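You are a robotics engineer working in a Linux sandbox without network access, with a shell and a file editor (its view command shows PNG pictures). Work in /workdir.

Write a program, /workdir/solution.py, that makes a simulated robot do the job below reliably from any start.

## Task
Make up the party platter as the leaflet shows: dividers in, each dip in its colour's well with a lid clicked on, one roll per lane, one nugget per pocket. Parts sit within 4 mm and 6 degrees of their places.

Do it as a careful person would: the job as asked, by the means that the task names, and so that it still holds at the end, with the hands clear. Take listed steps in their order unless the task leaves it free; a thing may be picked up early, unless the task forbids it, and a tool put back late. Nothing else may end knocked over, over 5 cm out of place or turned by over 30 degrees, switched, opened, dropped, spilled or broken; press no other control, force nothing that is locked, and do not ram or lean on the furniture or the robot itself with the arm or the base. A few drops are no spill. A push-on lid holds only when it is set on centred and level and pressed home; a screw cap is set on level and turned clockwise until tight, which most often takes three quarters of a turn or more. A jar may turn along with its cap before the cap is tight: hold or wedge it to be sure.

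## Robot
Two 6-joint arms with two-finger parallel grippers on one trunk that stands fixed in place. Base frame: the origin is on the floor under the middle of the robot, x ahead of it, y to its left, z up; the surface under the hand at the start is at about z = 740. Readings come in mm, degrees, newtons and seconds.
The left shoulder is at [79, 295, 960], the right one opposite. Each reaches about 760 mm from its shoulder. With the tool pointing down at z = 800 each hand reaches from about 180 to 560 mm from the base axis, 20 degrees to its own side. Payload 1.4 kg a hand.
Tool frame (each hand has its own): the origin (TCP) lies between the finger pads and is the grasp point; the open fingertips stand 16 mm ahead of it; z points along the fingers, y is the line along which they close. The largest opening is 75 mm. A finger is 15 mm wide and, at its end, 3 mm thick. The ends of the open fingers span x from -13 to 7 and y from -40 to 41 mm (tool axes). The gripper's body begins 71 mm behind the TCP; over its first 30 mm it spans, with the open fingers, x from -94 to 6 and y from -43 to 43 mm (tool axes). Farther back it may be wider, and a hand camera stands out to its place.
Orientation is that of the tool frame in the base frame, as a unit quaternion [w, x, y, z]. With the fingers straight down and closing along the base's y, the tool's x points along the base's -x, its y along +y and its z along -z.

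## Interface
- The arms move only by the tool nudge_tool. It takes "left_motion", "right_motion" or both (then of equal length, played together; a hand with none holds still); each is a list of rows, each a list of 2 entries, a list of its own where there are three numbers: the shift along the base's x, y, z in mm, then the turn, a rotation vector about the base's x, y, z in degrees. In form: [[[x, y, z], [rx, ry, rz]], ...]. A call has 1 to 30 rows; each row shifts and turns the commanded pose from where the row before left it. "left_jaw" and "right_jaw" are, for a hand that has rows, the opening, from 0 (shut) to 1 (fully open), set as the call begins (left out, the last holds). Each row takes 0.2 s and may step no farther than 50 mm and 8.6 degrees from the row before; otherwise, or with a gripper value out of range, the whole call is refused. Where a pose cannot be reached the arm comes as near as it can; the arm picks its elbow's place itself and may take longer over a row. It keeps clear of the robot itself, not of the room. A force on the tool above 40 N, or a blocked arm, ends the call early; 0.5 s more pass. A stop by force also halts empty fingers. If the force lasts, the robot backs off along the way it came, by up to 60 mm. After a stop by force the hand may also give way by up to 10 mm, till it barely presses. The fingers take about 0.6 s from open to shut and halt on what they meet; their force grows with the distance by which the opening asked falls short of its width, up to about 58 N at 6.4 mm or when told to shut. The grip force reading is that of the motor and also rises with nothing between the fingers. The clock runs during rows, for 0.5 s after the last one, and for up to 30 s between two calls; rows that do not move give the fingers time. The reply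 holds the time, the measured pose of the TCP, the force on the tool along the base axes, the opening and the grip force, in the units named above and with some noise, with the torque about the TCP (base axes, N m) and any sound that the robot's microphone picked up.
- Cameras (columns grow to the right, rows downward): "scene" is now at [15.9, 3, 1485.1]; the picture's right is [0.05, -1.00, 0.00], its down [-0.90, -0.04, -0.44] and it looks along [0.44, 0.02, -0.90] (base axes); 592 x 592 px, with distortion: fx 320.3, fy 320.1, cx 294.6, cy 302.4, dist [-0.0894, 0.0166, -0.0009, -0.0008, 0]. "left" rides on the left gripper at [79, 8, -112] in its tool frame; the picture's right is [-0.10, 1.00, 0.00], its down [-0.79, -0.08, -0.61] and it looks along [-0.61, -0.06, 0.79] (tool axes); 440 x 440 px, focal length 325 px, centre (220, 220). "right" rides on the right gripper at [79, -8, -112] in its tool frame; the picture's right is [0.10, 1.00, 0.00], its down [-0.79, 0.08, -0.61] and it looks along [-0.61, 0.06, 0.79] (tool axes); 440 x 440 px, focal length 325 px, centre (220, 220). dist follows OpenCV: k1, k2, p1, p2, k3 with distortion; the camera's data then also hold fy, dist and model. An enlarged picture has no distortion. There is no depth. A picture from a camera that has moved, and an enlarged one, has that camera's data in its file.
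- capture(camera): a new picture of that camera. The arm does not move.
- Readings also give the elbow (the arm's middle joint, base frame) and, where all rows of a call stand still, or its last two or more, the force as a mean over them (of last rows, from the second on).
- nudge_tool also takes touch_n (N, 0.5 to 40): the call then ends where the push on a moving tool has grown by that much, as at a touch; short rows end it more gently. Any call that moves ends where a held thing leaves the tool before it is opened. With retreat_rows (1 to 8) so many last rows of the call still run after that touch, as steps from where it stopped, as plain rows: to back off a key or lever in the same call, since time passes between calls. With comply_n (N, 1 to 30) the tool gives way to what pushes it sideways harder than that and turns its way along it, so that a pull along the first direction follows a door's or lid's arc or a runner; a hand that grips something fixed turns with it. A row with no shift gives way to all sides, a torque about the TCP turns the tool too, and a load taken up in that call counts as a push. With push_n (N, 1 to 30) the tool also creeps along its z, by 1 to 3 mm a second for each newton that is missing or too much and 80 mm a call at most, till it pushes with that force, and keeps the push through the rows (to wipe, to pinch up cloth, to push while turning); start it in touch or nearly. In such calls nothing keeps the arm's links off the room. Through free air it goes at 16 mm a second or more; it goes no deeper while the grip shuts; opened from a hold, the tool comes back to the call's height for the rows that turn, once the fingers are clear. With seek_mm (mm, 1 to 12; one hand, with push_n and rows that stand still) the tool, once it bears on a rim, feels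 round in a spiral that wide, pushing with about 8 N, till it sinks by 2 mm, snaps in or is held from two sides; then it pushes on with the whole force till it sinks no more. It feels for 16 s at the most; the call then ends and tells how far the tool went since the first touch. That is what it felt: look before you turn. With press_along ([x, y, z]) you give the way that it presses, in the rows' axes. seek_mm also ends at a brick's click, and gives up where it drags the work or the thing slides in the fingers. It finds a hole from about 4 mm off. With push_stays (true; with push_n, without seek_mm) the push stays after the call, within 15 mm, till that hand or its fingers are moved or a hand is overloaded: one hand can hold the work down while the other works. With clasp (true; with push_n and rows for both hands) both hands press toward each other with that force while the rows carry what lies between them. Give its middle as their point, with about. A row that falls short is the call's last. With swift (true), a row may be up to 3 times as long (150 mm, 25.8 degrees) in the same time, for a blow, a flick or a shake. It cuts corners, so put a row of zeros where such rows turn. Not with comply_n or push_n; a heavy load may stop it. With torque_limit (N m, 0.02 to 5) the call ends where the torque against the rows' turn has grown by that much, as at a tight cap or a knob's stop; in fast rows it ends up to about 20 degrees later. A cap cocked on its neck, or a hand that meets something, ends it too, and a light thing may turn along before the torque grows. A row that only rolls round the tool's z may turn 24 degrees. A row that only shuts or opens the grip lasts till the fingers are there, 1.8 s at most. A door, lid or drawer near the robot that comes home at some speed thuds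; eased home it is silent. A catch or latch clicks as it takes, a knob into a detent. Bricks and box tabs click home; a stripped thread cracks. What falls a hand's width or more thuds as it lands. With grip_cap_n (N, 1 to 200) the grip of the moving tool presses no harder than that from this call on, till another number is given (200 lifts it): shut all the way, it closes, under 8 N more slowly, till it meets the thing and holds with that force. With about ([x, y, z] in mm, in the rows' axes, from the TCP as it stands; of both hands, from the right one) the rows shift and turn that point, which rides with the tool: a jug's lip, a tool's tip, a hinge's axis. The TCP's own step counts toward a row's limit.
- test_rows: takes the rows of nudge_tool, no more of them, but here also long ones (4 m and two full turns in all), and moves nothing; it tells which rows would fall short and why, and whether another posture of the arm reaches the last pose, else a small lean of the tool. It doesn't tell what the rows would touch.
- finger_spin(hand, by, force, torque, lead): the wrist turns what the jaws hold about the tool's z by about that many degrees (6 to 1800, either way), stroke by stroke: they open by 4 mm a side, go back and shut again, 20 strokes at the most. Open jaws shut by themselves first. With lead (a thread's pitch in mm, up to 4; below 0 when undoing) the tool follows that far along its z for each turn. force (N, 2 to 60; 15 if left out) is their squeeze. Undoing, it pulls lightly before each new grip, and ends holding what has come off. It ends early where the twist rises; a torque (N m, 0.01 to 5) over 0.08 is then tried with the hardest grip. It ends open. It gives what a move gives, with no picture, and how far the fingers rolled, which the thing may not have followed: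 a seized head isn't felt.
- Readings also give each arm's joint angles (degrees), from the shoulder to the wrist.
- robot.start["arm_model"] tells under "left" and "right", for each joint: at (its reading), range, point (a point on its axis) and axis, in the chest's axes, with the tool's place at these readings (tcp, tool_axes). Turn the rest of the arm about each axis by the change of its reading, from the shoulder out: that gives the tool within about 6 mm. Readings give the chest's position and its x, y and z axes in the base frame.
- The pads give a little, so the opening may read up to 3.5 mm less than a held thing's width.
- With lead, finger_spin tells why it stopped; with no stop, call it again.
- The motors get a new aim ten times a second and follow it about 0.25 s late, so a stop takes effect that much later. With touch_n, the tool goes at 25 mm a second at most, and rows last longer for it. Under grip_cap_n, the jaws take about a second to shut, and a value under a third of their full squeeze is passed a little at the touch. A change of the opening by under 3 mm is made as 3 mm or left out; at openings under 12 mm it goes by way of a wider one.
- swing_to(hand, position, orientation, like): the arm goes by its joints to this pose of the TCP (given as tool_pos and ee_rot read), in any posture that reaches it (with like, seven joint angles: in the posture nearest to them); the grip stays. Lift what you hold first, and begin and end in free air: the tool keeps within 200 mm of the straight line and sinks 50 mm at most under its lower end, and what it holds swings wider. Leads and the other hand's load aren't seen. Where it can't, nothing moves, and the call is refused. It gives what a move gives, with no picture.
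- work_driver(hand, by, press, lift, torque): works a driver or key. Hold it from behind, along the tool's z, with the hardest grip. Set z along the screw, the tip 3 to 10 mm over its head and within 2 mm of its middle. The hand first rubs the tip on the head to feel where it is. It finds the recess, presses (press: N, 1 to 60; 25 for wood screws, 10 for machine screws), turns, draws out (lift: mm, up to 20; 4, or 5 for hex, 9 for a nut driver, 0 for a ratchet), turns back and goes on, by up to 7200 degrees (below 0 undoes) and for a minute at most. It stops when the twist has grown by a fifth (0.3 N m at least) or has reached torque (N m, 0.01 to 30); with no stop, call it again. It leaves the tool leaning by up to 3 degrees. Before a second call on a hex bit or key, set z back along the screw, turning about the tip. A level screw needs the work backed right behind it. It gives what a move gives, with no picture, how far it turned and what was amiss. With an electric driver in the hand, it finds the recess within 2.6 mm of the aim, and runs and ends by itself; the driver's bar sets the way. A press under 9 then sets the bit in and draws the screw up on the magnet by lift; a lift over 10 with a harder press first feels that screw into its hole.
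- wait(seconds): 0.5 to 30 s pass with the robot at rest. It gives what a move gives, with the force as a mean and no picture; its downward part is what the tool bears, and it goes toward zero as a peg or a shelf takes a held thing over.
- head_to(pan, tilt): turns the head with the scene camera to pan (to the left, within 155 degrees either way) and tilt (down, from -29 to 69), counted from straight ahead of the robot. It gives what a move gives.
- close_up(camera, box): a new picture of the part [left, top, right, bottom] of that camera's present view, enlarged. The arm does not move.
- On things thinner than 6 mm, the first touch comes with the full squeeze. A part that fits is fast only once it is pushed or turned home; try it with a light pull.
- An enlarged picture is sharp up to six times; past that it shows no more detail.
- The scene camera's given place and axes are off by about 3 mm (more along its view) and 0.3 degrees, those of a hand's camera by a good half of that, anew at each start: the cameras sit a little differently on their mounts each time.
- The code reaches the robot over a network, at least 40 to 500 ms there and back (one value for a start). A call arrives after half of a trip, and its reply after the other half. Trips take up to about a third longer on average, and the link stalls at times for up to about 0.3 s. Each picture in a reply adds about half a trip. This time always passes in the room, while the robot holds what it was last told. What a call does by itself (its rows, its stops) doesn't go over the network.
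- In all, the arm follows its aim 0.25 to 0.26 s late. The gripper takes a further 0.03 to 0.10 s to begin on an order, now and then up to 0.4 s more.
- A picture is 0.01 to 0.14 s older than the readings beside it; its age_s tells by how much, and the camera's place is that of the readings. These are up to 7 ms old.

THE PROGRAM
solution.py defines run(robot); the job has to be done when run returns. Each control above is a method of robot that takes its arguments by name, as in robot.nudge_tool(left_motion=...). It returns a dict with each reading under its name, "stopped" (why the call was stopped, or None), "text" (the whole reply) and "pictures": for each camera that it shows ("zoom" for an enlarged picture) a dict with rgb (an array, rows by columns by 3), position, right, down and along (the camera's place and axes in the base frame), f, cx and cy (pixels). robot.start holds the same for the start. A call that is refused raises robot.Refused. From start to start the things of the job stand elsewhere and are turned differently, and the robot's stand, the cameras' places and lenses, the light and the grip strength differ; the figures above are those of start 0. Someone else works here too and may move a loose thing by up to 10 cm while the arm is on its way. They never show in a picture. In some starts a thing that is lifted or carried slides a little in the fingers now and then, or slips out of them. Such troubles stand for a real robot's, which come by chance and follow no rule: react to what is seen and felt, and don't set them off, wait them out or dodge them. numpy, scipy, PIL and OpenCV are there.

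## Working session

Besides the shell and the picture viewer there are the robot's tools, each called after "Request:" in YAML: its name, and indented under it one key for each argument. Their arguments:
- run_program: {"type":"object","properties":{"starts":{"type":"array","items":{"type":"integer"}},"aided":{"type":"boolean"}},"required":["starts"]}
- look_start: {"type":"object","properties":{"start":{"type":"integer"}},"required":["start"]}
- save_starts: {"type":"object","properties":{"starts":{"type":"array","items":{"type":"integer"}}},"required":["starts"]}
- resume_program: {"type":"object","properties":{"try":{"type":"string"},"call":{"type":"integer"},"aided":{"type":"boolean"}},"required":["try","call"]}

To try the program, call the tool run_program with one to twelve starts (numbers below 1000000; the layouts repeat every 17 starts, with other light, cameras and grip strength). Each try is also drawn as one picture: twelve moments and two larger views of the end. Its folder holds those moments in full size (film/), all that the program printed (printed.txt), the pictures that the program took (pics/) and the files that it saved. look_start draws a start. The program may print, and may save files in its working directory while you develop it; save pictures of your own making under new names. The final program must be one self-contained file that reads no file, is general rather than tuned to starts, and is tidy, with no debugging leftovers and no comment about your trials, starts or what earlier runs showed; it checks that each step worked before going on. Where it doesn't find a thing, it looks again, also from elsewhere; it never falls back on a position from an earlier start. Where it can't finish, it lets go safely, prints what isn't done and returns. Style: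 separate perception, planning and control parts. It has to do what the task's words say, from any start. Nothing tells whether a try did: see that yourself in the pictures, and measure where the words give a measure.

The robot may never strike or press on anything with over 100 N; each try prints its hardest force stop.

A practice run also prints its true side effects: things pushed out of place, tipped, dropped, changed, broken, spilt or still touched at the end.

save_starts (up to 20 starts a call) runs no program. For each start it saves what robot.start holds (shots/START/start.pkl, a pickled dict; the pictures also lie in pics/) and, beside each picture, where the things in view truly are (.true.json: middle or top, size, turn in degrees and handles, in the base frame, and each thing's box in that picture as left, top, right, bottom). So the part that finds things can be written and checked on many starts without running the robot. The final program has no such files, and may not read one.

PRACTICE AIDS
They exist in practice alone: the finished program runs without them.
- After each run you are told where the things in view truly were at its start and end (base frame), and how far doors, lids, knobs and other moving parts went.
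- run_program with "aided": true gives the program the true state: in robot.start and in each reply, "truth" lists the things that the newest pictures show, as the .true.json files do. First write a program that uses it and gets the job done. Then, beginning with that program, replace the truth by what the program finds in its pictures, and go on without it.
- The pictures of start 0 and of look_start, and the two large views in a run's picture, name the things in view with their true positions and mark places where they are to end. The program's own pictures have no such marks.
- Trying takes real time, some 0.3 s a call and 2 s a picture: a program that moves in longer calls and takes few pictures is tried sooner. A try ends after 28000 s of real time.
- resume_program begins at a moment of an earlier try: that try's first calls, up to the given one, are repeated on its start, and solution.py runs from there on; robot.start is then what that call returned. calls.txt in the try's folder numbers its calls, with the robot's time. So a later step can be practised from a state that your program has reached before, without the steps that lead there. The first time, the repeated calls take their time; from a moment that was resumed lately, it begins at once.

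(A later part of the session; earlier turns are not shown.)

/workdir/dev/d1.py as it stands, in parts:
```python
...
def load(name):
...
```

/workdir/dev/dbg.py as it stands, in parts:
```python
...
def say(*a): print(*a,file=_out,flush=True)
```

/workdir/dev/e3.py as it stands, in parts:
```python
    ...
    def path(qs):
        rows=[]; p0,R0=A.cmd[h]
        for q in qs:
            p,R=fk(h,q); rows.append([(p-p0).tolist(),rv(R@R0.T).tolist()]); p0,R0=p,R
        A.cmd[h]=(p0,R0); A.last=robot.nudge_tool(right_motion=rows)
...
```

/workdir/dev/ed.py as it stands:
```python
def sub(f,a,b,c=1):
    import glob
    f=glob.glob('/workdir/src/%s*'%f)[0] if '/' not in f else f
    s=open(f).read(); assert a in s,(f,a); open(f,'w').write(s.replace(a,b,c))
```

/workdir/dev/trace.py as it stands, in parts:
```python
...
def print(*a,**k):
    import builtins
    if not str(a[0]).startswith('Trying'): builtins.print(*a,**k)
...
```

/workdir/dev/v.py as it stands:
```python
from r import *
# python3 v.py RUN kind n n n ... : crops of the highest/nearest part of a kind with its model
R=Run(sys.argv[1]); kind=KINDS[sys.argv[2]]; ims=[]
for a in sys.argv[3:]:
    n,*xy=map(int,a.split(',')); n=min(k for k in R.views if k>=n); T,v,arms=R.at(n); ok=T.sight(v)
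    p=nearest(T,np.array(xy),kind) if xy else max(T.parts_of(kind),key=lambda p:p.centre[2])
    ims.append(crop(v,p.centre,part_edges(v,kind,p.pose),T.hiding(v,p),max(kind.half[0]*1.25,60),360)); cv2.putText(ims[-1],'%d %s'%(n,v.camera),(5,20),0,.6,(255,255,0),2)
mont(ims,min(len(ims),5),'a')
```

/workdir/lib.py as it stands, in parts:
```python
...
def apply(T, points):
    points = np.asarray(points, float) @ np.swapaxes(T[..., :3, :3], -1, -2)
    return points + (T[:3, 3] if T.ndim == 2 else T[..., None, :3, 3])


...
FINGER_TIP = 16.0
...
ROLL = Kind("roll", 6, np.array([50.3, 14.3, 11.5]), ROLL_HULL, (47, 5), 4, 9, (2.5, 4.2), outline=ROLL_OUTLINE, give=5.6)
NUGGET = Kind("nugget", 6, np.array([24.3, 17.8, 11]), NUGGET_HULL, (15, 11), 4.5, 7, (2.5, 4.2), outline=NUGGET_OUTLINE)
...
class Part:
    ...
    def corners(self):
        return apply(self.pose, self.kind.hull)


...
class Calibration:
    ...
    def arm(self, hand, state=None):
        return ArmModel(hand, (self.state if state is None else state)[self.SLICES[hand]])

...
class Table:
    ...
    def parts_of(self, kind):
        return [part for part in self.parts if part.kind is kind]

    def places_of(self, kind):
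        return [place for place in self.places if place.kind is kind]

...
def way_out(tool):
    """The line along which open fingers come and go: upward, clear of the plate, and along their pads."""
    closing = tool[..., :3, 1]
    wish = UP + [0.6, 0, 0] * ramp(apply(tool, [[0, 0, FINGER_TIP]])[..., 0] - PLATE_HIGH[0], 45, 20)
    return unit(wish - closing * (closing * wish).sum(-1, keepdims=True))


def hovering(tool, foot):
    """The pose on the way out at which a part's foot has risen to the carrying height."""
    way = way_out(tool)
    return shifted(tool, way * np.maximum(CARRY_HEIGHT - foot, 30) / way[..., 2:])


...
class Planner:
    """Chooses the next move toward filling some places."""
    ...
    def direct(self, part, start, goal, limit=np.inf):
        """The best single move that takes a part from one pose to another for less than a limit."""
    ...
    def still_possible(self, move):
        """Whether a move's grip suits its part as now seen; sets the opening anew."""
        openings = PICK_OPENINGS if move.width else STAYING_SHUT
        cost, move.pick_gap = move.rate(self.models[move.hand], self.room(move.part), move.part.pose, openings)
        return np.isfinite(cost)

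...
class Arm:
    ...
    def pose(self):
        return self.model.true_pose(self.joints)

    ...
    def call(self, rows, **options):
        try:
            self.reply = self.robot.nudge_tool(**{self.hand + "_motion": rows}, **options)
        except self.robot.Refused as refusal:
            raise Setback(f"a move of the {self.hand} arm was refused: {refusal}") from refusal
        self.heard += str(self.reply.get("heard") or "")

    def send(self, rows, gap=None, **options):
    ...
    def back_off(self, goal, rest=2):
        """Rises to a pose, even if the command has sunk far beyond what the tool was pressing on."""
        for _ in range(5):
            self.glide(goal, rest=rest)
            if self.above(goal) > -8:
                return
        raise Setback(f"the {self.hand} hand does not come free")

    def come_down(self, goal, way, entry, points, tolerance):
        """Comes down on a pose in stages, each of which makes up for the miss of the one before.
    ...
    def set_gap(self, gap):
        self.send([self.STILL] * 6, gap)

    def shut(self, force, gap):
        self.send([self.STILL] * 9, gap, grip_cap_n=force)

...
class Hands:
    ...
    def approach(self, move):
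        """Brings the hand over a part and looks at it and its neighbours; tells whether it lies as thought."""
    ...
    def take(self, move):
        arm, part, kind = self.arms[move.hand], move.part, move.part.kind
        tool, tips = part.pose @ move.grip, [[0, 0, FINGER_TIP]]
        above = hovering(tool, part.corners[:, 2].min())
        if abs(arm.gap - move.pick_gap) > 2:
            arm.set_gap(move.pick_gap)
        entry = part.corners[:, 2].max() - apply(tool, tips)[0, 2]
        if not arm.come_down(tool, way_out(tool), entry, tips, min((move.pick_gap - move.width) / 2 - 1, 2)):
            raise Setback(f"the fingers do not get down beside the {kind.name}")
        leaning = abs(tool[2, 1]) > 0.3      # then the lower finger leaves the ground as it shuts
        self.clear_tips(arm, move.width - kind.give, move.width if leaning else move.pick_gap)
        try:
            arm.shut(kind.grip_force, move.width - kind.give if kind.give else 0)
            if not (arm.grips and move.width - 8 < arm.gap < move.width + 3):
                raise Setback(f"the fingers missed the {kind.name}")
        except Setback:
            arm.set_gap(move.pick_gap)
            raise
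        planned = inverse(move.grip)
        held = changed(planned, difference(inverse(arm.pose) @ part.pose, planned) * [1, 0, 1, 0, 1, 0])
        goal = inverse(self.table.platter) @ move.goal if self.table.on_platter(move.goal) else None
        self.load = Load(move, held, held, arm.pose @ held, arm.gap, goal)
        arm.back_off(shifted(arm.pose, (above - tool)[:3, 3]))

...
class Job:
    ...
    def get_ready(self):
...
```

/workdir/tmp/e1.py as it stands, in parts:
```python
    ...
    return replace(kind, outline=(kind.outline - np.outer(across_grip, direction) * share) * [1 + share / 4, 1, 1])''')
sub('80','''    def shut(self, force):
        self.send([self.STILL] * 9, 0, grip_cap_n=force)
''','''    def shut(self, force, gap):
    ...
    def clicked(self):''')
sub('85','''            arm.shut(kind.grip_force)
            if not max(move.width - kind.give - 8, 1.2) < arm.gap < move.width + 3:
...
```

```bash
cd /workdir; ls runs/028_start36; grep -n "MOVE . roll" -A5 runs/028_start36/out.txt | cut -c1-170 | sed -n 22,60p
```

```text
calls.txt
dev.pkl
film
film.png
log.pkl
out.txt
pics
printed.txt
solution.py
131-  held #491 [-0.7  0.8 -0.4 -0.2 -0.6  0.7] ('roll', 64, 67) platter (49, 52) ERR [ 0.2 -0.3  0.4] yaw -1 tilt 0
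132-  down #498 7 miss [ 1.2 -0.9  0.9 -0.1 -0.2  0.0] 
--
134:#501 t1099 MOVE l roll(374,405)->(370,138) c1.3 y180 t-10 l0 a-2 g28/43/37
135-  seen #503 [ 0.0  3.1  0.7  1.4  0.3  1.2] (122, 125) ERR [-0.5  1.4 -0.4] yaw 1 tilt 2
136-  down #511 8 miss [-1.2  0.3 -1.3 -0.3  0.3  0.1] 
137-  shut 25.0 3.2
138-  held #515 [-0.7  0.9 -0.1 -0.1  0.1  1.4] ('roll', 55, 57) platter (70, 71) ERR [ 0.1 -0.5  0.1] yaw -1 tilt 2
139-  down #522 7 miss [ 0.4  0.1  0.9 -0.0 -0.1  0.1] 
--
141:#525 t1148 MOVE l roll(496,468)->(330,138) c1.6 y180 t-10 l0 a-2 g28/43/33
142-#527 SETBACK the roll is not where it was (31, 127)
143-#531 survey [2, 3, 3, 6, 6]
144:#531 t1161 MOVE l roll(495,468)->(330,138) c1.7 y180 t0 l0 a0 g28/43/33
145-#533 SETBACK the roll is not where it was (27, 128)
146-#537 survey [2, 3, 3, 6, 6]
147:#537 t1176 MOVE l roll(434,464)->(330,138) c1.7 y0 t-10 l0 a2 g28/43/33
148-  seen #539 [-1.1 -0.4  1.9  1.0 -9.6 -1.9] (118, 125) ERR [-0.5 -1.7  0.3] yaw -1 tilt 2
149-  down #547 8 miss [ 0.6 -0.3 -0.3  0.0  0.1  0.3] 
150-  shut 24.6 2.6
151-  held #551 [-1.3  0.5  0.3 -0.1  0.4 -1.4] ('roll', 57, 60) platter (56, 60) ERR [-1.4 -2.0 -0.0] yaw 1 tilt 5
152-  down #558 7 miss [ 0.6 -0.4  1.2  0.0  0.0  0.0] 
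--
154:#561 t1231 MOVE l roll(500,469)->(290,138) c1.4 y180 t0 l0 a0 g28/43/37
155-#564 SETBACK the roll is not where it was (52, 128)
156-#568 survey [2, 3, 3, 6, 6]
157:#568 t1250 MOVE l roll(495,468)->(290,138) c1.6 y180 t0 l0 a0 g28/43/37
158-#570 SETBACK the roll is not where it was (33, 127)
159-#574 survey [2, 3, 3, 6, 6]
160:#574 t1265 MOVE l roll(495,468)->(290,138) c1.5 y180 t0 l0 a0 g28/43/37
161-#576 SETBACK the roll is not where it was (32, 128)
162-#580 survey [2, 3, 3, 6, 6]
163:#580 t1279 MOVE l roll(495,468)->(290,138) c1.7 y180 t0 l0 a0 g28/43/37
164-#582 SETBACK the roll is not where it was (32, 127)
165-#586 survey [2, 3, 3, 6, 6]
166:#586 t1294 MOVE l roll(495,468)->(290,138) c1.7 y180 t10 l0 a1 g28/43/37
167-#588 SETBACK the roll is not where it was (23, 127)
168-#592 survey [2, 3, 3, 6, 6]
169:#592 t1309 MOVE l roll(495,468)->(290,138) c1.2 y180 t0 l0 a0 g28/43/37
```

View /workdir/runs/028_start36/film.png

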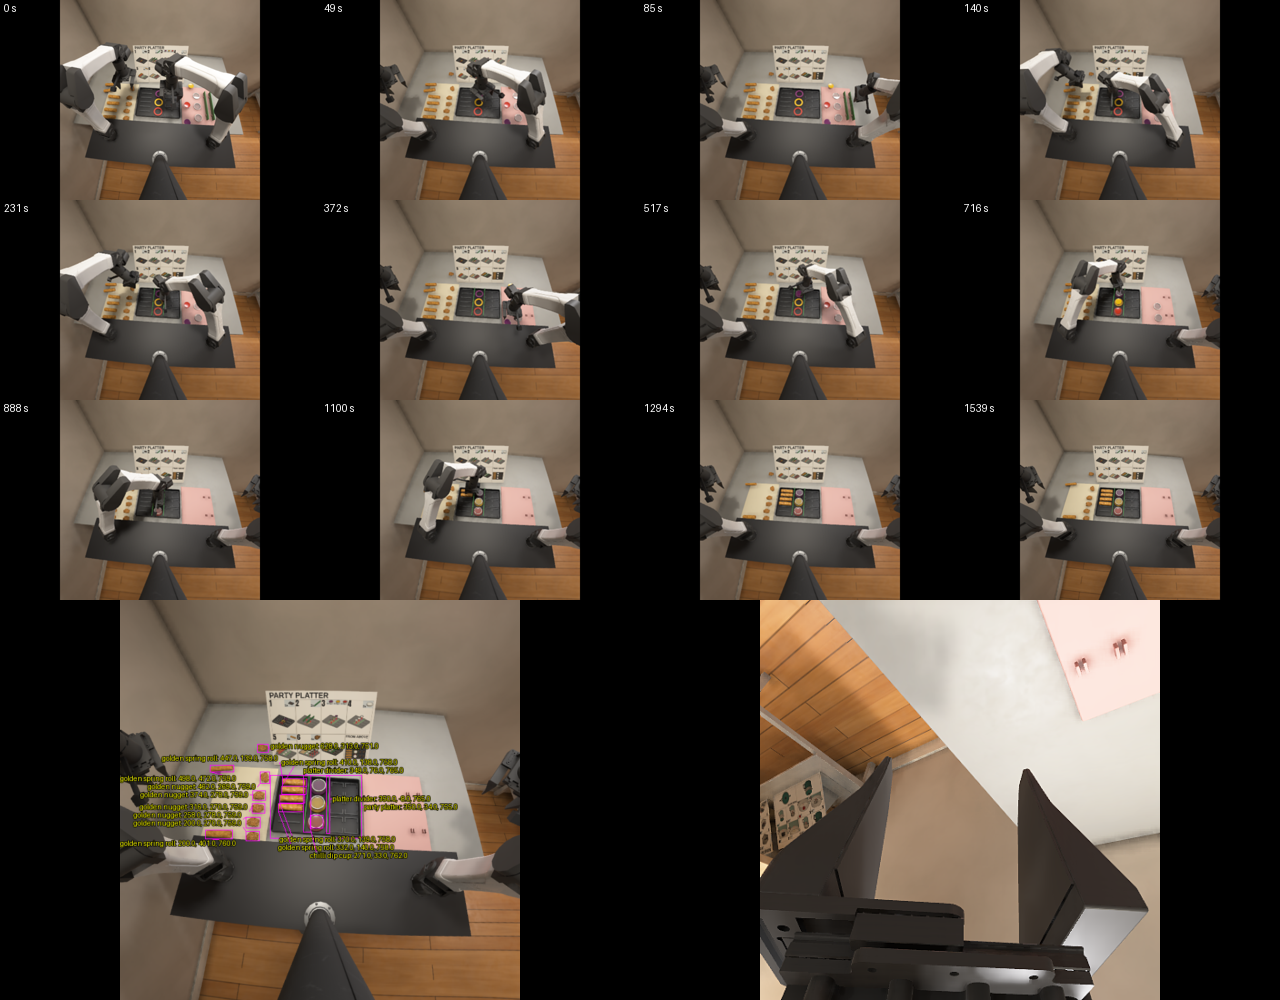

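```bash
cd /workdir; grep -n "roll(49[0-9],4[67]" -A4 runs/028_start36/out.txt | cut -c1-170 | head -24; grep -n "does not reach" -B3 runs/028_start36/out.txt | cut -c1-170 | head -30; python3 - <<'E'
import pickle,glob
log=pickle.load(open('runs/028_start36/log.pkl','rb'))
for n,(c,k,o) in enumerate(log):
    if c=='nudge_tool' and k.get('grip_cap_n')==4: print(n,o['text'][:420].replace('\n',' | '));print()
E
cd dev; python3 v.py 028_start36 roll 526 563
```

```text
122:#459 t1002 MOVE l roll(495,469)->(409,138) c1.2 y180 t0 l0 a0 g28/43/33
123-  seen #461 [-1.3  2.5  1.0 -0.1 -8.1 -0.1] (120, 124) ERR [-0.3  1.0 -0.4] yaw 0 tilt 2
124-  down #469 8 miss [ 0.4 -1.2 -0.2 -0.1  0.0 -0.0] 
125-#471 SETBACK the left arm was stopped: stopped in row 5 (left hand): the held thing left the tool; the commanded pose is now the measured one (120, 124)
126-#476 survey [2, 3, 3, 6, 6]
--
141:#525 t1148 MOVE l roll(496,468)->(330,138) c1.6 y180 t-10 l0 a-2 g28/43/33
142-#527 SETBACK the roll is not where it was (31, 127)
143-#531 survey [2, 3, 3, 6, 6]
144:#531 t1161 MOVE l roll(495,468)->(330,138) c1.7 y180 t0 l0 a0 g28/43/33
145-#533 SETBACK the roll is not where it was (27, 128)
146-#537 survey [2, 3, 3, 6, 6]
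147-#537 t1176 MOVE l roll(434,464)->(330,138) c1.7 y0 t-10 l0 a2 g28/43/33
148-  seen #539 [-1.1 -0.4  1.9  1.0 -9.6 -1.9] (118, 125) ERR [-0.5 -1.7  0.3] yaw -1 tilt 2
--
157:#568 t1250 MOVE l roll(495,468)->(290,138) c1.6 y180 t0 l0 a0 g28/43/37
158-#570 SETBACK the roll is not where it was (33, 127)
159-#574 survey [2, 3, 3, 6, 6]
160:#574 t1265 MOVE l roll(495,468)->(290,138) c1.5 y180 t0 l0 a0 g28/43/37
161-#576 SETBACK the roll is not where it was (32, 128)
162-#580 survey [2, 3, 3, 6, 6]
163:#580 t1279 MOVE l roll(495,468)->(290,138) c1.7 y180 t0 l0 a0 g28/43/37
164-#582 SETBACK the roll is not where it was (32, 127)
165-#586 survey [2, 3, 3, 6, 6]
23-  down #132 8 miss [-0.2  1.0 -0.5  0.0 -0.0  0.0] 
24-  shut 49.9 13.0
25-  held #137 [  1.6   2.5   0.2 -16.6  -3.9  -1.9] ('dip', 95, 97) platter (150, 155) 
26:#137 SETBACK the right arm does not reach (55, 83)
27-  held #139 [-0.7  0.1 -0.8 -0.1  0.0  0.0] ('dip', 97, 98) platter (150, 155) 
28-#144 survey [2, 3, 3, 6, 6]
29:#144 SETBACK the right arm does not reach (55, 83)
30-  held #146 [-0.5  0.2  1.5  0.4 -0.6  0.2] ('dip', 58, 74) platter (458, 459) 
31-#149 survey [2, 3, 3, 6, 6]
32:#149 SETBACK the right arm does not reach (55, 83)
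--
41-  down #180 8 miss [-0.2 -0.2 -0.4  0.1  0.0  0.0] 
42-  shut 49.6 8.6
43-  held #185 [  1.8   2.7   0.1 -15.6   1.7  -0.2] ('dip', 96, 106) platter (153, 157) 
44:#185 SETBACK the right arm does not reach (48, 80)
45-  held #187 [-0.6 -0.2 -0.4  0.0  0.0  0.2] ('dip', 96, 105) platter (153, 157) 
46-#192 survey [2, 3, 3, 6, 6]
47:#192 SETBACK the right arm does not reach (48, 80)
48-  held #194 [-0.6  0.2  1.0  1.5 -0.3  0.2] ('dip', 62, 71) platter (459, 459) 
49-#197 survey [2, 3, 3, 6, 6]
50:#197 SETBACK the right arm does not reach (48, 80)
429 t: 941.5 | left_tool_pos: [316.8, 401.9, 770.8] | left_ee_rot: [0.012, 0.698, 0.716, -0.012] | left_contact_force: [0.2, -0.5, 0.7] | left_mean force: [-0.06, -0.06, 0.72] | left_ft_torque: [0.0, 0.02, 0.0] | left_finger_gap: 25.0 | left_finger_force: 2.5 | left_joint angles: [-13.9, 19.5, 0.0, 135.4, 25.5, 88.2, -102.4] | left_elbow: [165.0, 326.2, 1209.0] | right_tool_pos: [269.0, -463.0, 1043.6] | right_ee_rot: [0.156, 0.319, 0.933, -0

453 t: 990.3 | left_tool_pos: [375.1, 410.3, 771.4] | left_ee_rot: [0.01, 0.721, 0.693, -0.013] | left_contact_force: [0.7, 1.0, -0.6] | left_mean force: [0.38, 0.1, 0.17] | left_ft_torque: [0.0, -0.01, -0.02] | left_finger_gap: 22.7 | left_finger_force: 6.4 | left_joint angles: [-12.8, 28.4, 0.0, 120.6, 31.6, 88.3, -105.1] | left_elbow: [202.0, 331.9, 1192.0] | right_tool_pos: [268.6, -463.0, 1043.5] | right_ee_rot: [0.155, 0.32, 0.933, -0.0

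470 t: 1031.3 | left_tool_pos: [497.6, 472.7, 773.3] | left_ee_rot: [0.038, 0.677, 0.735, 0.014] | left_contact_force: [1.6, 0.2, 0.4] | left_mean force: [1.35, 0.69, 0.56] | left_ft_torque: [0.0, 0.0, 0.02] | left_finger_gap: 23.0 | left_finger_force: 0.0 | left_joint angles: [-17.3, 49.6, 0.0, 81.7, 45.2, 87.1, -102.5] | left_elbow: [271.1, 366.1, 1131.1] | right_tool_pos: [269.2, -462.5, 1043.6] | right_ee_rot: [0.155, 0.319, 0.933, -0.053

487 t: 1069.1 | left_tool_pos: [256.8, 405.9, 771.6] | left_ee_rot: [-0.051, 0.717, 0.694, 0.047] | left_contact_force: [-0.8, 0.2, 0.7] | left_mean force: [-0.34, -0.16, 0.22] | left_ft_torque: [-0.03, 0.03, -0.02] | left_finger_gap: 25.0 | left_finger_force: 3.1 | left_joint angles: [-11.4, 10.3, 0.0, 152.1, 16.3, 97.8, -103.4] | left_elbow: [126.2, 313.3, 1219.9] | right_tool_pos: [269.4, -462.5, 1043.7] | right_ee_rot: [0.155, 0.318, 0.93

512 t: 1122.7 | left_tool_pos: [375.0, 407.2, 771.4] | left_ee_rot: [-0.053, 0.716, 0.695, 0.046] | left_contact_force: [-1.2, -0.1, -0.1] | left_mean force: [-1.0, -0.4, 0.12] | left_ft_torque: [0.06, 0.02, -0.02] | left_finger_gap: 25.0 | left_finger_force: 3.2 | left_joint angles: [-7.3, 28.9, 0.0, 122.8, 27.7, 98.0, -99.1] | left_elbow: [206.0, 319.2, 1190.9] | right_tool_pos: [269.4, -462.6, 1043.7] | right_ee_rot: [0.155, 0.318, 0.934, 

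548 t: 1204.8 | left_tool_pos: [434.1, 468.4, 776.5] | left_ee_rot: [0.027, 0.771, -0.63, 0.092] | left_contact_force: [-0.4, 0.9, 0.0] | left_mean force: [0.24, 0.41, 0.32] | left_ft_torque: [0.01, 0.03, 0.0] | left_finger_gap: 24.6 | left_finger_force: 2.6 | left_joint angles: [-34.3, 45.9, 0.0, 91.0, 43.0, 79.0, 67.2] | left_elbow: [233.3, 418.0, 1144.0] | right_tool_pos: [269.4, -462.6, 1043.7] | right_ee_rot: [0.154, 0.319, 0.934, -0.054

616 t: 1368.6 | left_tool_pos: [496.7, 477.3, 771.6] | left_ee_rot: [0.073, 0.637, 0.767, -0.029] | left_contact_force: [-0.2, -0.2, 0.1] | left_mean force: [0.98, 0.42, 0.13] | left_ft_torque: [0.03, 0.02, 0.02] | left_finger_gap: 22.1 | left_finger_force: 0.8 | left_joint angles: [-20.0, 52.3, 0.0, 76.0, 50.3, 81.1, -99.3] | left_elbow: [275.0, 378.0, 1121.0] | right_tool_pos: [269.3, -462.6, 1043.6] | right_ee_rot: [0.154, 0.319, 0.934, -0
```

View /workdir/tmp/a.png

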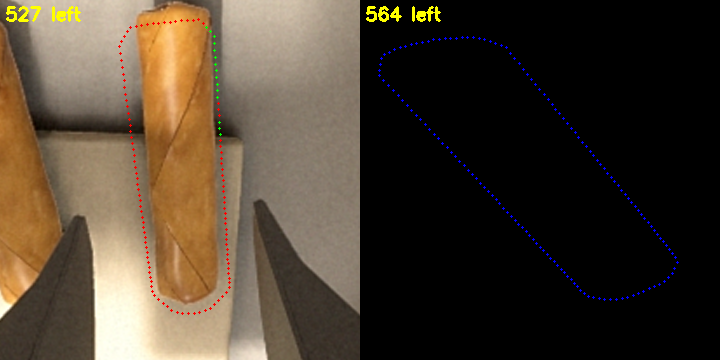

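```bash
cd /workdir; cat build.sh; cat dev/dbg.py | head -40; sed -n 1,200p dev/trace.py | cut -c1-200; grep -h -A4 "MOVE . nugget" runs/026*/out.txt runs/027*/out.txt | grep shut | awk '{printf "%s/%s ", $2,$3}' | cut -c1-900
```

```text
#!/bin/bash
# build.sh -> lib.py (all of src) ; build.sh dev/x.py -> solution.py = lib + dev/dbg.py + x ; build.sh final -> solution.py = lib
cd /workdir; cat src/*.py > lib.py
if [ "$1" = final ]; then cp lib.py solution.py; elif [ -n "$1" ]; then cat lib.py dev/dbg.py "$@" > solution.py; fi

import pickle as _pk
np.set_printoptions(precision=1,suppress=True,linewidth=200,floatmode='fixed',sign=' ')
class Log:
    def __init__(s,robot): s.r=robot; s.log=[('start',{},robot.start)]; s.start=robot.start; s.Refused=robot.Refused
    def __getattr__(s,n):
        def f(**k):
            o=getattr(s.r,n)(**k); s.log.append((n,k,o)); return o
        return f
    def save(s): _pk.dump(s.log,open('log.pkl','wb'))
_out=open('out.txt','w')
def say(*a): print(*a,file=_out,flush=True)

# ---- development tracing
import time as _t, traceback as _tb
def _desc(m):
    R=m.grip[:3,:3]; lean=np.degrees(np.arcsin(R[2,1])); tilt=np.degrees(np.arctan2(-R[2,0],-R[2,2])); yaw=np.degrees(np.arctan2(-R[0,1],R[1,1]))
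    return '%s %s(%d,%d)->(%d,%d)%s c%.1f y%d t%d l%d a%d g%d/%d/%d'%(m.hand[0],m.part.kind.name,*m.part.centre[:2],*m.goal[:2,3],'' if m.place else '*',m.cost,round(yaw),round(tilt),round(lean),m.gri
def _wrap(cls,name,before=None,after=None):
    f=getattr(cls,name)
    def g(*a,**k):
        c=before(*a,**k) if before else None
        o=f(*a,**k)
        if after: after(o,c,*a,**k)
        return o
    setattr(cls,name,g)
_S={'lag':[],'fits':[],'n':0}
def _n(): return '#%d'%(len(_S['log'].log)-1)
def _tr(part):
    L=_S['log'].log; tr=next((o['truth'] for _,_,o in L[::-1][:3] if o.get('truth')),None)
    if not tr: return ''
    c=[t for t in tr if part.kind.name in t['name'] and norm(np.array(t['centre'])-part.centre)<25]
    if not c: return ''
    t=min(c,key=lambda t:norm(np.array(t['centre'])-part.centre))
    return 'ERR %s yaw %.0f tilt %s'%(part.centre-t['centre'],0 if part.kind.round else wrap(heading(part.pose)-t['yaw']-90*(part.kind is DIVIDER),180),t['tilt'])
def _ap(o,c,s,m): say('  seen',_n(),difference(m.part.pose,c),_S['fit'],_tr(m.part))
def _ab(s,m): say(_n(),'t%d'%s.arms[m.hand].reply['t'],'MOVE',_desc(m)); return m.part.pose
_wrap(Hands,'approach',_ab,_ap)
_fp=fit_part
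def fit_part(kind,views,expected,doubt,start=None,reach=5.0):
    f=_fp(kind,views,expected,doubt,start,reach); _S['lastfit']=(kind.name,f.matched,f.visible); return f
def _loc(o,c,s,part,views,reach=6,likely=None):
    if reach==9 or _S.get('want') is part: _S['fit']=(o.matched,o.visible)
_wrap(Table,'locate',None,_loc)
def _si(o,c,s,v): say('  sight',_n(),v.camera,o,_S['pf'],difference(v.pose,c)[:3]) if not o or _S.get('v') else None
_pf=fit_platter
def fit_platter(*a,**k): f=_pf(*a,**k); _S['pf']=(f.matched,f.visible); return f
_wrap(Table,'sight',lambda s,v:v.pose,_si)
_wrap(Hands,'weigh_up_load',lambda s,p:s.load.held,lambda o,c,s,p:say('  held',_n(),difference(s.load.held,c),_S['lastfit'],'platter',_S.get('pf'),_tr(s.load.move.part)))
def _cd(s,*a): _S['cd']=len(_S['log'].log)
_wrap(Arm,'come_down',_cd,lambda o,c,s,goal,*a:say('  down',_n(),len(_S['log'].log)-_S['cd'],'miss',difference(s.pose,goal),'' if o else 'JAM'))
_wrap(Arm,'shut',None,lambda o,c,s,force,gap:say('  shut',s.gap,s.reply[s.hand+'_finger_force']))
_wrap(Arm,'set_gap',None,lambda o,c,s,gap:say('  gap short',_n(),gap,s.gap) if abs(gap-s.gap)>2 else None)
_wrap(Hands,'clear_tips',lambda s,arm,*a:(arm.pose,_n()),lambda o,c,s,arm,*a:say('  tips up',_n(),difference(arm.pose,c[0])[:3]) if _n()!=c[1] else None)
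def print(*a,**k):
    import builtins
    if not str(a[0]).startswith('Trying'): builtins.print(*a,**k)
_wrap(Arm,'push_down',lambda s,f,**k:s.pose,lambda o,c,s,f,**k:say('  push',f,s.reply.get('heard'),difference(s.pose,c),s.reply[s.hand+'_contact_force'],s.reply['stopped'] or '',s.reply['text'].split(
def _cp(o,c,s,m): say('  put',_n(),_S['fit'],difference(m.part.pose,s.table.goal(m.place) if m.place else m.goal)[:3],np.array(s.table.miss(m.part,m.place)) if m.place else '',_tr(m.part)); _S['want']
_wrap(Hands,'check_put',lambda s,m:_S.update(want=m.part),_cp)
_wrap(Job,'recover',lambda s,e:say(_n(),'SETBACK',e,_S.get('fit')))
_wrap(Job,'survey',None,lambda o,c,s:say(_n(),'survey',[len(s.table.parts_of(k)) for k,_ in LEAFLET_STEPS]))
_wrap(Hands,'look_at',None,lambda o,c,s,arm,t,*a:say(_n(),'look',arm.hand,t,bool(o)) if not o or _S.get('ready') else None)
def _rd(o,c,s): _S['ready']=1; say('ready',[len(s.table.parts_of(k)) for k,_ in LEAFLET_STEPS],'platter',s.calibration.state[30:],'offsets',s.calibration.state[9:12],s.calibration.state[21:24])
_wrap(Job,'get_ready',None,_rd)
_wrap(Table,'review',None,lambda o,c,s,v,p:say('  gone',_n(),[(q.kind.name,q.centre) for q in o]) if o else None)
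def _fo(o,c,s,path,speed,gap=None,rest=2): _S['lag'].append((s.hand,c[0],np.array(path),s.joints,c[1],s.lead,speed,len(_S['log'].log)-1))
_wrap(Arm,'follow',lambda s,*a,**k:(s.joints,s.lead),_fo)
def _se(o,c,s,*a,**k):
    x={k:v for k,v in s.reply.items() if k.split('_')[0].split()[0] not in('left','right','chest','head','t','text','truth','pictures') and v}
    if x: say('  reply',_n(),x)
_wrap(Arm,'send',None,_se)
def _cv(o,c,s,camera,picture): _S.setdefault('views',[]).append((len(_S['log'].log)-1,camera,s.table.calibration.state.copy(),s.table.calibration.covariance.copy(),[(p.kind.name,p.pose,p.hue) for p in
_wrap(Cameras,'view',None,_cv)
def _rp(s):
    T=s.table; _S['world']=(T.boards,T.leaflet,T.clips,[p.hue for p in T.places])
    say('END',_n(),'t',s.arms['left'].reply['t'],[(pl.kind.name[0],*np.round(T.miss(T.occupant(pl),pl),1).tolist()) if T.occupant(pl) else None for pl in T.places]); say('platter',s.calibration.state[
_wrap(Job,'report',_rp)
_wrap(Job,'__init__',None,lambda o,c,s,r:_S.update(job=s))
_run=run
def run(robot):
    robot=_S['log']=Log(robot); t0=_t.time()
    try: _run(robot)
    except Exception: say(_tb.format_exc()); print('CRASH',_tb.format_exc()[-600:])
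    finally:
        T=_S['job'].table; say('real %.0f s'%(_t.time()-t0)); robot.save(); _pk.dump({'lag':_S['lag'],'views':_S.get('views'),'world':(T.boards,T.leaflet,T.clips,[p.hue for p in T.places])},open('dev.
34.2/7.1 33.3/8.9 33.9/8.1 34.2/6.2 33.9/7.8 34.2/7.5 33.6/8.5 33.9/7.2 35.4/5.2 34.2/6.4 33.8/7.4 34.0/7.8 34.4/3.8 34.0/5.3 34.0/6.4 41.6/3.1 35.7/6.5 34.0/8.6 34.2/5.5 34.2/5.9 33.8/8.5 34.2/5.9 34.3/6.6 34.0/9.1 34.2/5.5 34.2/5.9 32.6/3.9 34.0/6.5 33.9/8.7 33.6/9.2 33.6/8.6 33.9/6.9 33.9/6.7 33.9/7.5 33.9/6.7 0.0/44.9 33.3/6.9 33.9/7.5 33.7/8.8 34.0/6.5 34.0/6.8 33.7/8.3 34.3/6.3 34.3/7.9 33.7/8.6 33.7/8.2 34.0/7.0 34.0/6.9 34.2/5.5 33.8/8.4 34.0/6.1 34.0/5.6 33.8/7.6 33.8/7.3 34.2/7.7 33.9/6.4 33.9/7.4 34.1/6.5 34.3/6.7 34.3/6.6 34.3/6.5 46.6/6.4 33.9/6.8 33.6/8.1 33.6/8.7 33.9/6.9 33.9/8.1 34.6/3.2 34.3/4.5 34.3/7.0 33.9/7.1 34.6/5.8 33.9/8.3 33.9/6.8 34.6/3.6 34.1/6.9 34.1/7.3 34.1/5.7 33.9/8.8 34.2/6.8 33.8/7.6 33.9/8.3 34.1/6.4 34.0/6.6 33.8/8.3 33.7/8.6 34.1/8.4 33.7/8.4 33.8/6.3 41.2/3.4 39.8/3.6 34.1/7.6 33.9/8.0 33.9/7.2 34.2/6.8 34.4/4.3 33.6/8.5 33.9/8.1 33.9/7.8 41.2/8.0 
```

```bash
cd /workdir; python3 - <<'E'
import sys; sys.path[:0]=['dev']
from ed import *
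sub('80','''    def shut(self, force, gap):
        self.send([self.STILL] * 9, gap, grip_cap_n=force)''','''    def shut(self, force):
        self.send([self.STILL] * 9, 0, grip_cap_n=force)''')
sub('85','arm.shut(kind.grip_force, move.width - kind.give if kind.give else 0)','arm.shut(kind.grip_force)')
E
sed -i 's/lambda o,c,s,force,gap:say(.  shut/lambda o,c,s,force:say('"'"'  shut/' dev/trace.py; grep -n "'shut'" dev/trace.py
cat > dev/x1.py <<'E'
def run(robot):
    job=Job(robot); job.get_ready(); T=job.table; H=job.hands
    plans=[(ROLL,('cap',3)),(ROLL,('cap',2)),(ROLL,('cap',1)),(ROLL,('pos',24.5)),(ROLL,('cap',4)),(NUGGET,('cap',3)),(NUGGET,('cap',2))]
    used=[]
    for kind,(how,v) in plans:
        P=Planner(T); place=T.places_of(kind)[3 if kind is ROLL else 5]
        ms=[m for m in (P.direct(p,p.pose,p.pose,6) for p in T.parts_of(kind) if p not in used) if m]
        if not ms: continue
        m=min(ms,key=lambda m:m.cost); used.append(m.part); arm=job.arms[m.hand]; part=m.part
        try:
            H.approach(m); Planner(T).still_possible(m)
            tool,tips=part.pose@m.grip,[[0,0,FINGER_TIP]]
            arm.set_gap(m.pick_gap)
            arm.come_down(tool,way_out(tool),part.corners[:,2].max()-apply(tool,tips)[0,2],tips,2)
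            out=[]
            for rep in range(12):
                def go(rows,gap,**k):
                    if gap is not None: k[arm.hand+'_jaw']=gap/75
                    t=arm.reply['t']; arm.call([arm.STILL]*rows,**k)
                    return '%.1f/%.1f%s'%(arm.gap,arm.reply[arm.hand+'_finger_force'],'!' if arm.reply['stopped'] else '')
                if how=='cap': a=go(9,0,grip_cap_n=v)
                else: a=go(4,30,grip_cap_n=200)
                b=go(6,None if how=='cap' else v)
                out.append(a+'>'+b)
                go(5,m.pick_gap+(rep%4)*0.6-0.9)
            say(kind.name,how,v,m.hand,' '.join(out))
            arm.back_off(hovering(tool,part.corners[:,2].min()))
        except Setback as e: say('setback',e)
E
./build.sh dev/x1.py
```

```text
40:_wrap(Arm,'shut',None,lambda o,c,s,force:say('  shut',s.gap,s.reply[s.hand+'_finger_force']))
```

Request:
run_program:
  starts: [35,36,24,44]
  aided: true

```text
start 35: the program ran to its end; ended at 810 s after 370 calls; force stops 0; side effects: party roll2 broken; picture: runs/029_start35/film.png
truly, at the start (base frame, mm): party platter middle [409.0, -13.0, 755.0], turned -90.0 degrees; platter divider middle [445.0, -393.0, 767.0], turned -90.0 degrees; platter divider middle [445.0, -439.0, 767.0], turned -90.0 degrees; golden spring roll middle [294.0, 422.0, 760.0], turned 90.0 degrees; golden spring roll middle [342.0, 377.0, 760.0], turned -91.0 degrees; golden spring roll middle [400.0, 372.0, 760.0], turned -88.0 degrees; golden spring roll middle [458.0, 380.0, 760.0], turned -92.0 degrees; golden spring roll middle [516.0, 375.0, 760.0], turned -87.0 degrees; golden spring roll middle [595.0, 431.0, 760.0], turned 0.0 degrees; golden nugget middle [287.0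, 238.0, 759.0], turned -84.0 degrees; golden nugget middle [401.0, 244.0, 759.0], turned -124.0 degrees; golden nugget middle [584.0, 375.0, 759.0], turned 2.0 degrees; golden nugget middle [461.0, 251.0, 759.0], turned -86.0 degrees; golden nugget middle [548.0, 245.0, 759.0], turned 143.0 degrees; golden nugget middle [753.0, 226.0, 751.0], turned 60.0 degrees; chilli dip cup middle [477.0, -246.0, 764.0], turned -152.0 degrees
truly, at the end (base frame, mm): party platter middle [409.0, -13.0, 755.0], turned -90.0 degrees; platter divider middle [445.0, -393.0, 767.0], turned -90.0 degrees; platter divider middle [445.0, -439.0, 767.0], turned -90.0 degrees; golden spring roll middle [296.0, 421.0, 760.0], turned 89.0 degrees; golden spring roll middle [342.0, 378.0, 760.0], turned -91.0 degrees; golden spring roll middle [401.0, 373.0, 760.0], turned -88.0 degrees; golden spring roll middle [459.0, 380.0, 760.0], turned -92.0 degrees; golden spring roll middle [515.0, 375.0, 760.0], turned -86.0 degrees; golden spring roll middle [595.0, 431.0, 760.0], turned 0.0 degrees; golden nugget middle [287.0, 239.0, 759.0], turned -84.0 degrees; golden nugget middle [401.0, 244.0, 759.0], turned -125.0 degrees; golden nugget middle [584.0, 375.0, 759.0], turned 2.0 degrees; golden nugget middle [461.0, 251.0, 759.0], turned -84.0 degrees; golden nugget middle [548.0, 245.0, 759.0], turned 143.0 degrees; golden nugget middle [753.0, 226.0, 751.0], turned 60.0 degrees; chilli dip cup middle [477.0, -246.0, 764.0], turned -152.0 degrees

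start 36: the program ran to its end; ended at 845 s after 370 calls; force stops 0; side effects: none; picture: runs/029_start36/film.png
truly, at the start (base frame, mm): party platter middle [350.0, 34.0, 755.0], turned -90.0 degrees; platter divider middle [345.0, -343.0, 767.0], turned -90.0 degrees; platter divider middle [345.0, -389.0, 767.0], turned -90.0 degrees; golden spring roll middle [200.0, 401.0, 760.0], turned -87.0 degrees; golden spring roll middle [258.0, 407.0, 760.0], turned -92.0 degrees; golden spring roll middle [316.0, 401.0, 760.0], turned -89.0 degrees; golden spring roll middle [374.0, 407.0, 760.0], turned -93.0 degrees; golden spring roll middle [434.0, 466.0, 760.0], turned -78.0 degrees; golden spring roll middle [494.0, 471.0, 760.0], turned -86.0 degrees; golden nugget middle [200.0, 270.0, 759.0], turned -85.0 degrees; golden nugget middle [258.0, 278.0, 759.0], turned -96.0 degrees; golden nugget middle [316.0, 270.0, 759.0], turned 92.0 degrees; golden nugget middle [374.0, 278.0, 759.0], turned -87.0 degrees; golden nugget middle [462.0, 269.0, 759.0], turned 19.0 degrees; golden nugget middle [628.0, 313.0, 751.0], turned 85.0 degrees; chilli dip cup middle [335.0, -189.0, 764.0], turned -90.0 degrees
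truly, at the end (base frame, mm): party platter middle [350.0, 34.0, 755.0], turned -90.0 degrees; platter divider middle [345.0, -343.0, 767.0], turned -90.0 degrees; platter divider middle [345.0, -389.0, 767.0], turned -90.0 degrees; golden spring roll middle [200.0, 401.0, 760.0], turned -87.0 degrees; golden spring roll middle [259.0, 407.0, 760.0], turned -92.0 degrees; golden spring roll middle [316.0, 402.0, 760.0], turned -89.0 degrees; golden spring roll middle [494.0, 472.0, 760.0], turned -86.0 degrees; golden nugget middle [200.0, 270.0, 759.0], turned -85.0 degrees; golden nugget middle [259.0, 278.0, 759.0], turned -95.0 degrees; golden nugget middle [316.0, 270.0, 759.0], turned 92.0 degrees; golden nugget middle [373.0, 278.0, 759.0], turned -87.0 degrees; golden nugget middle [462.0, 269.0, 759.0], turned 19.0 degrees; golden nugget middle [628.0, 313.0, 751.0], turned 85.0 degrees; chilli dip cup middle [335.0, -189.0, 764.0], turned -90.0 degrees; mustard dip cup middle [516.0, -232.0, 764.0], turned 149.0 degrees; plum dip cup middle [196.0, -184.0, 764.0], turned -121.0 degrees

start 24: the program ran to its end; ended at 805 s after 372 calls; force stops 0; side effects: none; picture: runs/029_start24/film.png
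truly, at the start (base frame, mm): party platter middle [463.0, -53.0, 755.0], turned -91.0 degrees; platter divider middle [445.0, -443.0, 767.0], turned -90.0 degrees; platter divider middle [445.0, -489.0, 767.0], turned -90.0 degrees; golden spring roll middle [293.0, 340.0, 760.0], turned -88.0 degrees; golden spring roll middle [351.0, 346.0, 760.0], turned -93.0 degrees; golden spring roll middle [409.0, 339.0, 760.0], turned -90.0 degrees; golden spring roll middle [467.0, 344.0, 760.0], turned -94.0 degrees; golden spring roll middle [539.0, 376.0, 760.0], turned 96.0 degrees; golden nugget middle [292.0, 209.0, 759.0], turned -86.0 degrees; golden nugget middle [350.0, 217.0, 759.0], turned -97.0 degrees; golden nugget middle [408.0, 208.0, 759.0], turned 91.0 degrees; golden nugget middle [468.0, 200.0, 759.0], turned 89.0 degrees; golden nugget middle [524.0, 207.0, 759.0], turned 85.0 degrees; golden nugget middle [598.0, 230.0, 759.0], turned 11.0 degrees; chilli dip cup middle [435.0, -289.0, 764.0], turned -90.0 degrees; plum dip cup middle [340.0, -289.0, 764.0], turned -90.0 degrees
truly, at the end (base frame, mm): party platter middle [463.0, -53.0, 755.0], turned -91.0 degrees; platter divider middle [445.0, -443.0, 767.0], turned -90.0 degrees; platter divider middle [445.0, -489.0, 767.0], turned -90.0 degrees; golden spring roll middle [292.0, 341.0, 760.0], turned -88.0 degrees; golden spring roll middle [350.0, 346.0, 760.0], turned -93.0 degrees; golden spring roll middle [407.0, 340.0, 760.0], turned -89.0 degrees; golden spring roll middle [466.0, 345.0, 760.0], turned -94.0 degrees; golden spring roll middle [536.0, 375.0, 760.0], turned 96.0 degrees; golden spring roll middle [628.0, 332.0, 757.0], turned 151.0 degrees; golden nugget middle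 [292.0, 209.0, 759.0], turned -86.0 degrees; golden nugget middle [351.0, 217.0, 759.0], turned -95.0 degrees; golden nugget middle [408.0, 208.0, 759.0], turned 91.0 degrees; golden nugget middle [465.0, 200.0, 759.0], turned 91.0 degrees; golden nugget middle [524.0, 207.0, 759.0], turned 85.0 degrees; golden nugget middle [598.0, 230.0, 759.0], turned 11.0 degrees; chilli dip cup middle [435.0, -289.0, 764.0], turned -90.0 degrees

start 44: the program ran to its end; ended at 836 s after 371 calls; force stops 0; side effects: party roll2 broken; picture: runs/029_start44/film.png
truly, at the start (base frame, mm): party platter middle [450.0, 34.0, 755.0], turned -90.0 degrees; platter divider middle [433.0, -354.0, 767.0], turned -90.0 degrees; platter divider middle [433.0, -400.0, 767.0], turned -90.0 degrees; golden spring roll middle [300.0, 401.0, 760.0], turned -87.0 degrees; golden spring roll middle [358.0, 407.0, 760.0], turned -92.0 degrees; golden spring roll middle [416.0, 401.0, 760.0], turned -89.0 degrees; golden spring roll middle [474.0, 407.0, 760.0], turned -93.0 degrees; golden spring roll middle [532.0, 401.0, 760.0], turned -88.0 degrees; golden spring roll middle [618.0, 489.0, 758.0], turned -119.0 degrees; golden nugget middle [286.0, 274.0, 759.0], turned -74.0 degrees; golden nugget middle [358.0, 278.0, 759.0], turned -96.0 degrees; golden nugget middle [416.0, 270.0, 759.0], turned 92.0 degrees; golden nugget middle [474.0, 278.0, 759.0], turned -87.0 degrees; golden nugget middle [632.0, 368.0, 754.0], turned -92.0 degrees; golden nugget middle [630.0, 299.0, 756.0], turned 89.0 degrees; chilli dip cup middle [423.0, -200.0, 764.0], turned -90.0 degrees
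truly, at the end (base frame, mm): party platter middle [450.0, 34.0, 755.0], turned -90.0 degrees; platter divider middle [433.0, -354.0, 767.0], turned -90.0 degrees; platter divider middle [433.0, -400.0, 767.0], turned -90.0 degrees; golden spring roll middle [299.0, 401.0, 760.0], turned -87.0 degrees; golden spring roll middle [357.0, 407.0, 760.0], turned -92.0 degrees; golden spring roll middle [414.0, 402.0, 760.0], turned -89.0 degrees; golden spring roll middle [473.0, 408.0, 760.0], turned -94.0 degrees; golden spring roll middle [530.0, 402.0, 760.0], turned -88.0 degrees; golden spring roll middle [618.0, 491.0, 758.0], turned -120.0 degrees; golden nugget middle [286.0, 274.0, 759.0], turned -74.0 degrees; golden nugget middle [358.0, 279.0, 759.0], turned -94.0 degrees; golden nugget middle [415.0, 270.0, 759.0], turned 93.0 degrees; golden nugget middle [474.0, 278.0, 759.0], turned -87.0 degrees; golden nugget middle [633.0, 368.0, 753.0], turned -87.0 degrees; golden nugget middle [630.0, 299.0, 755.0], turned 88.0 degrees; chilli dip cup middle [423.0, -200.0, 764.0], turned -90.0 degrees
```

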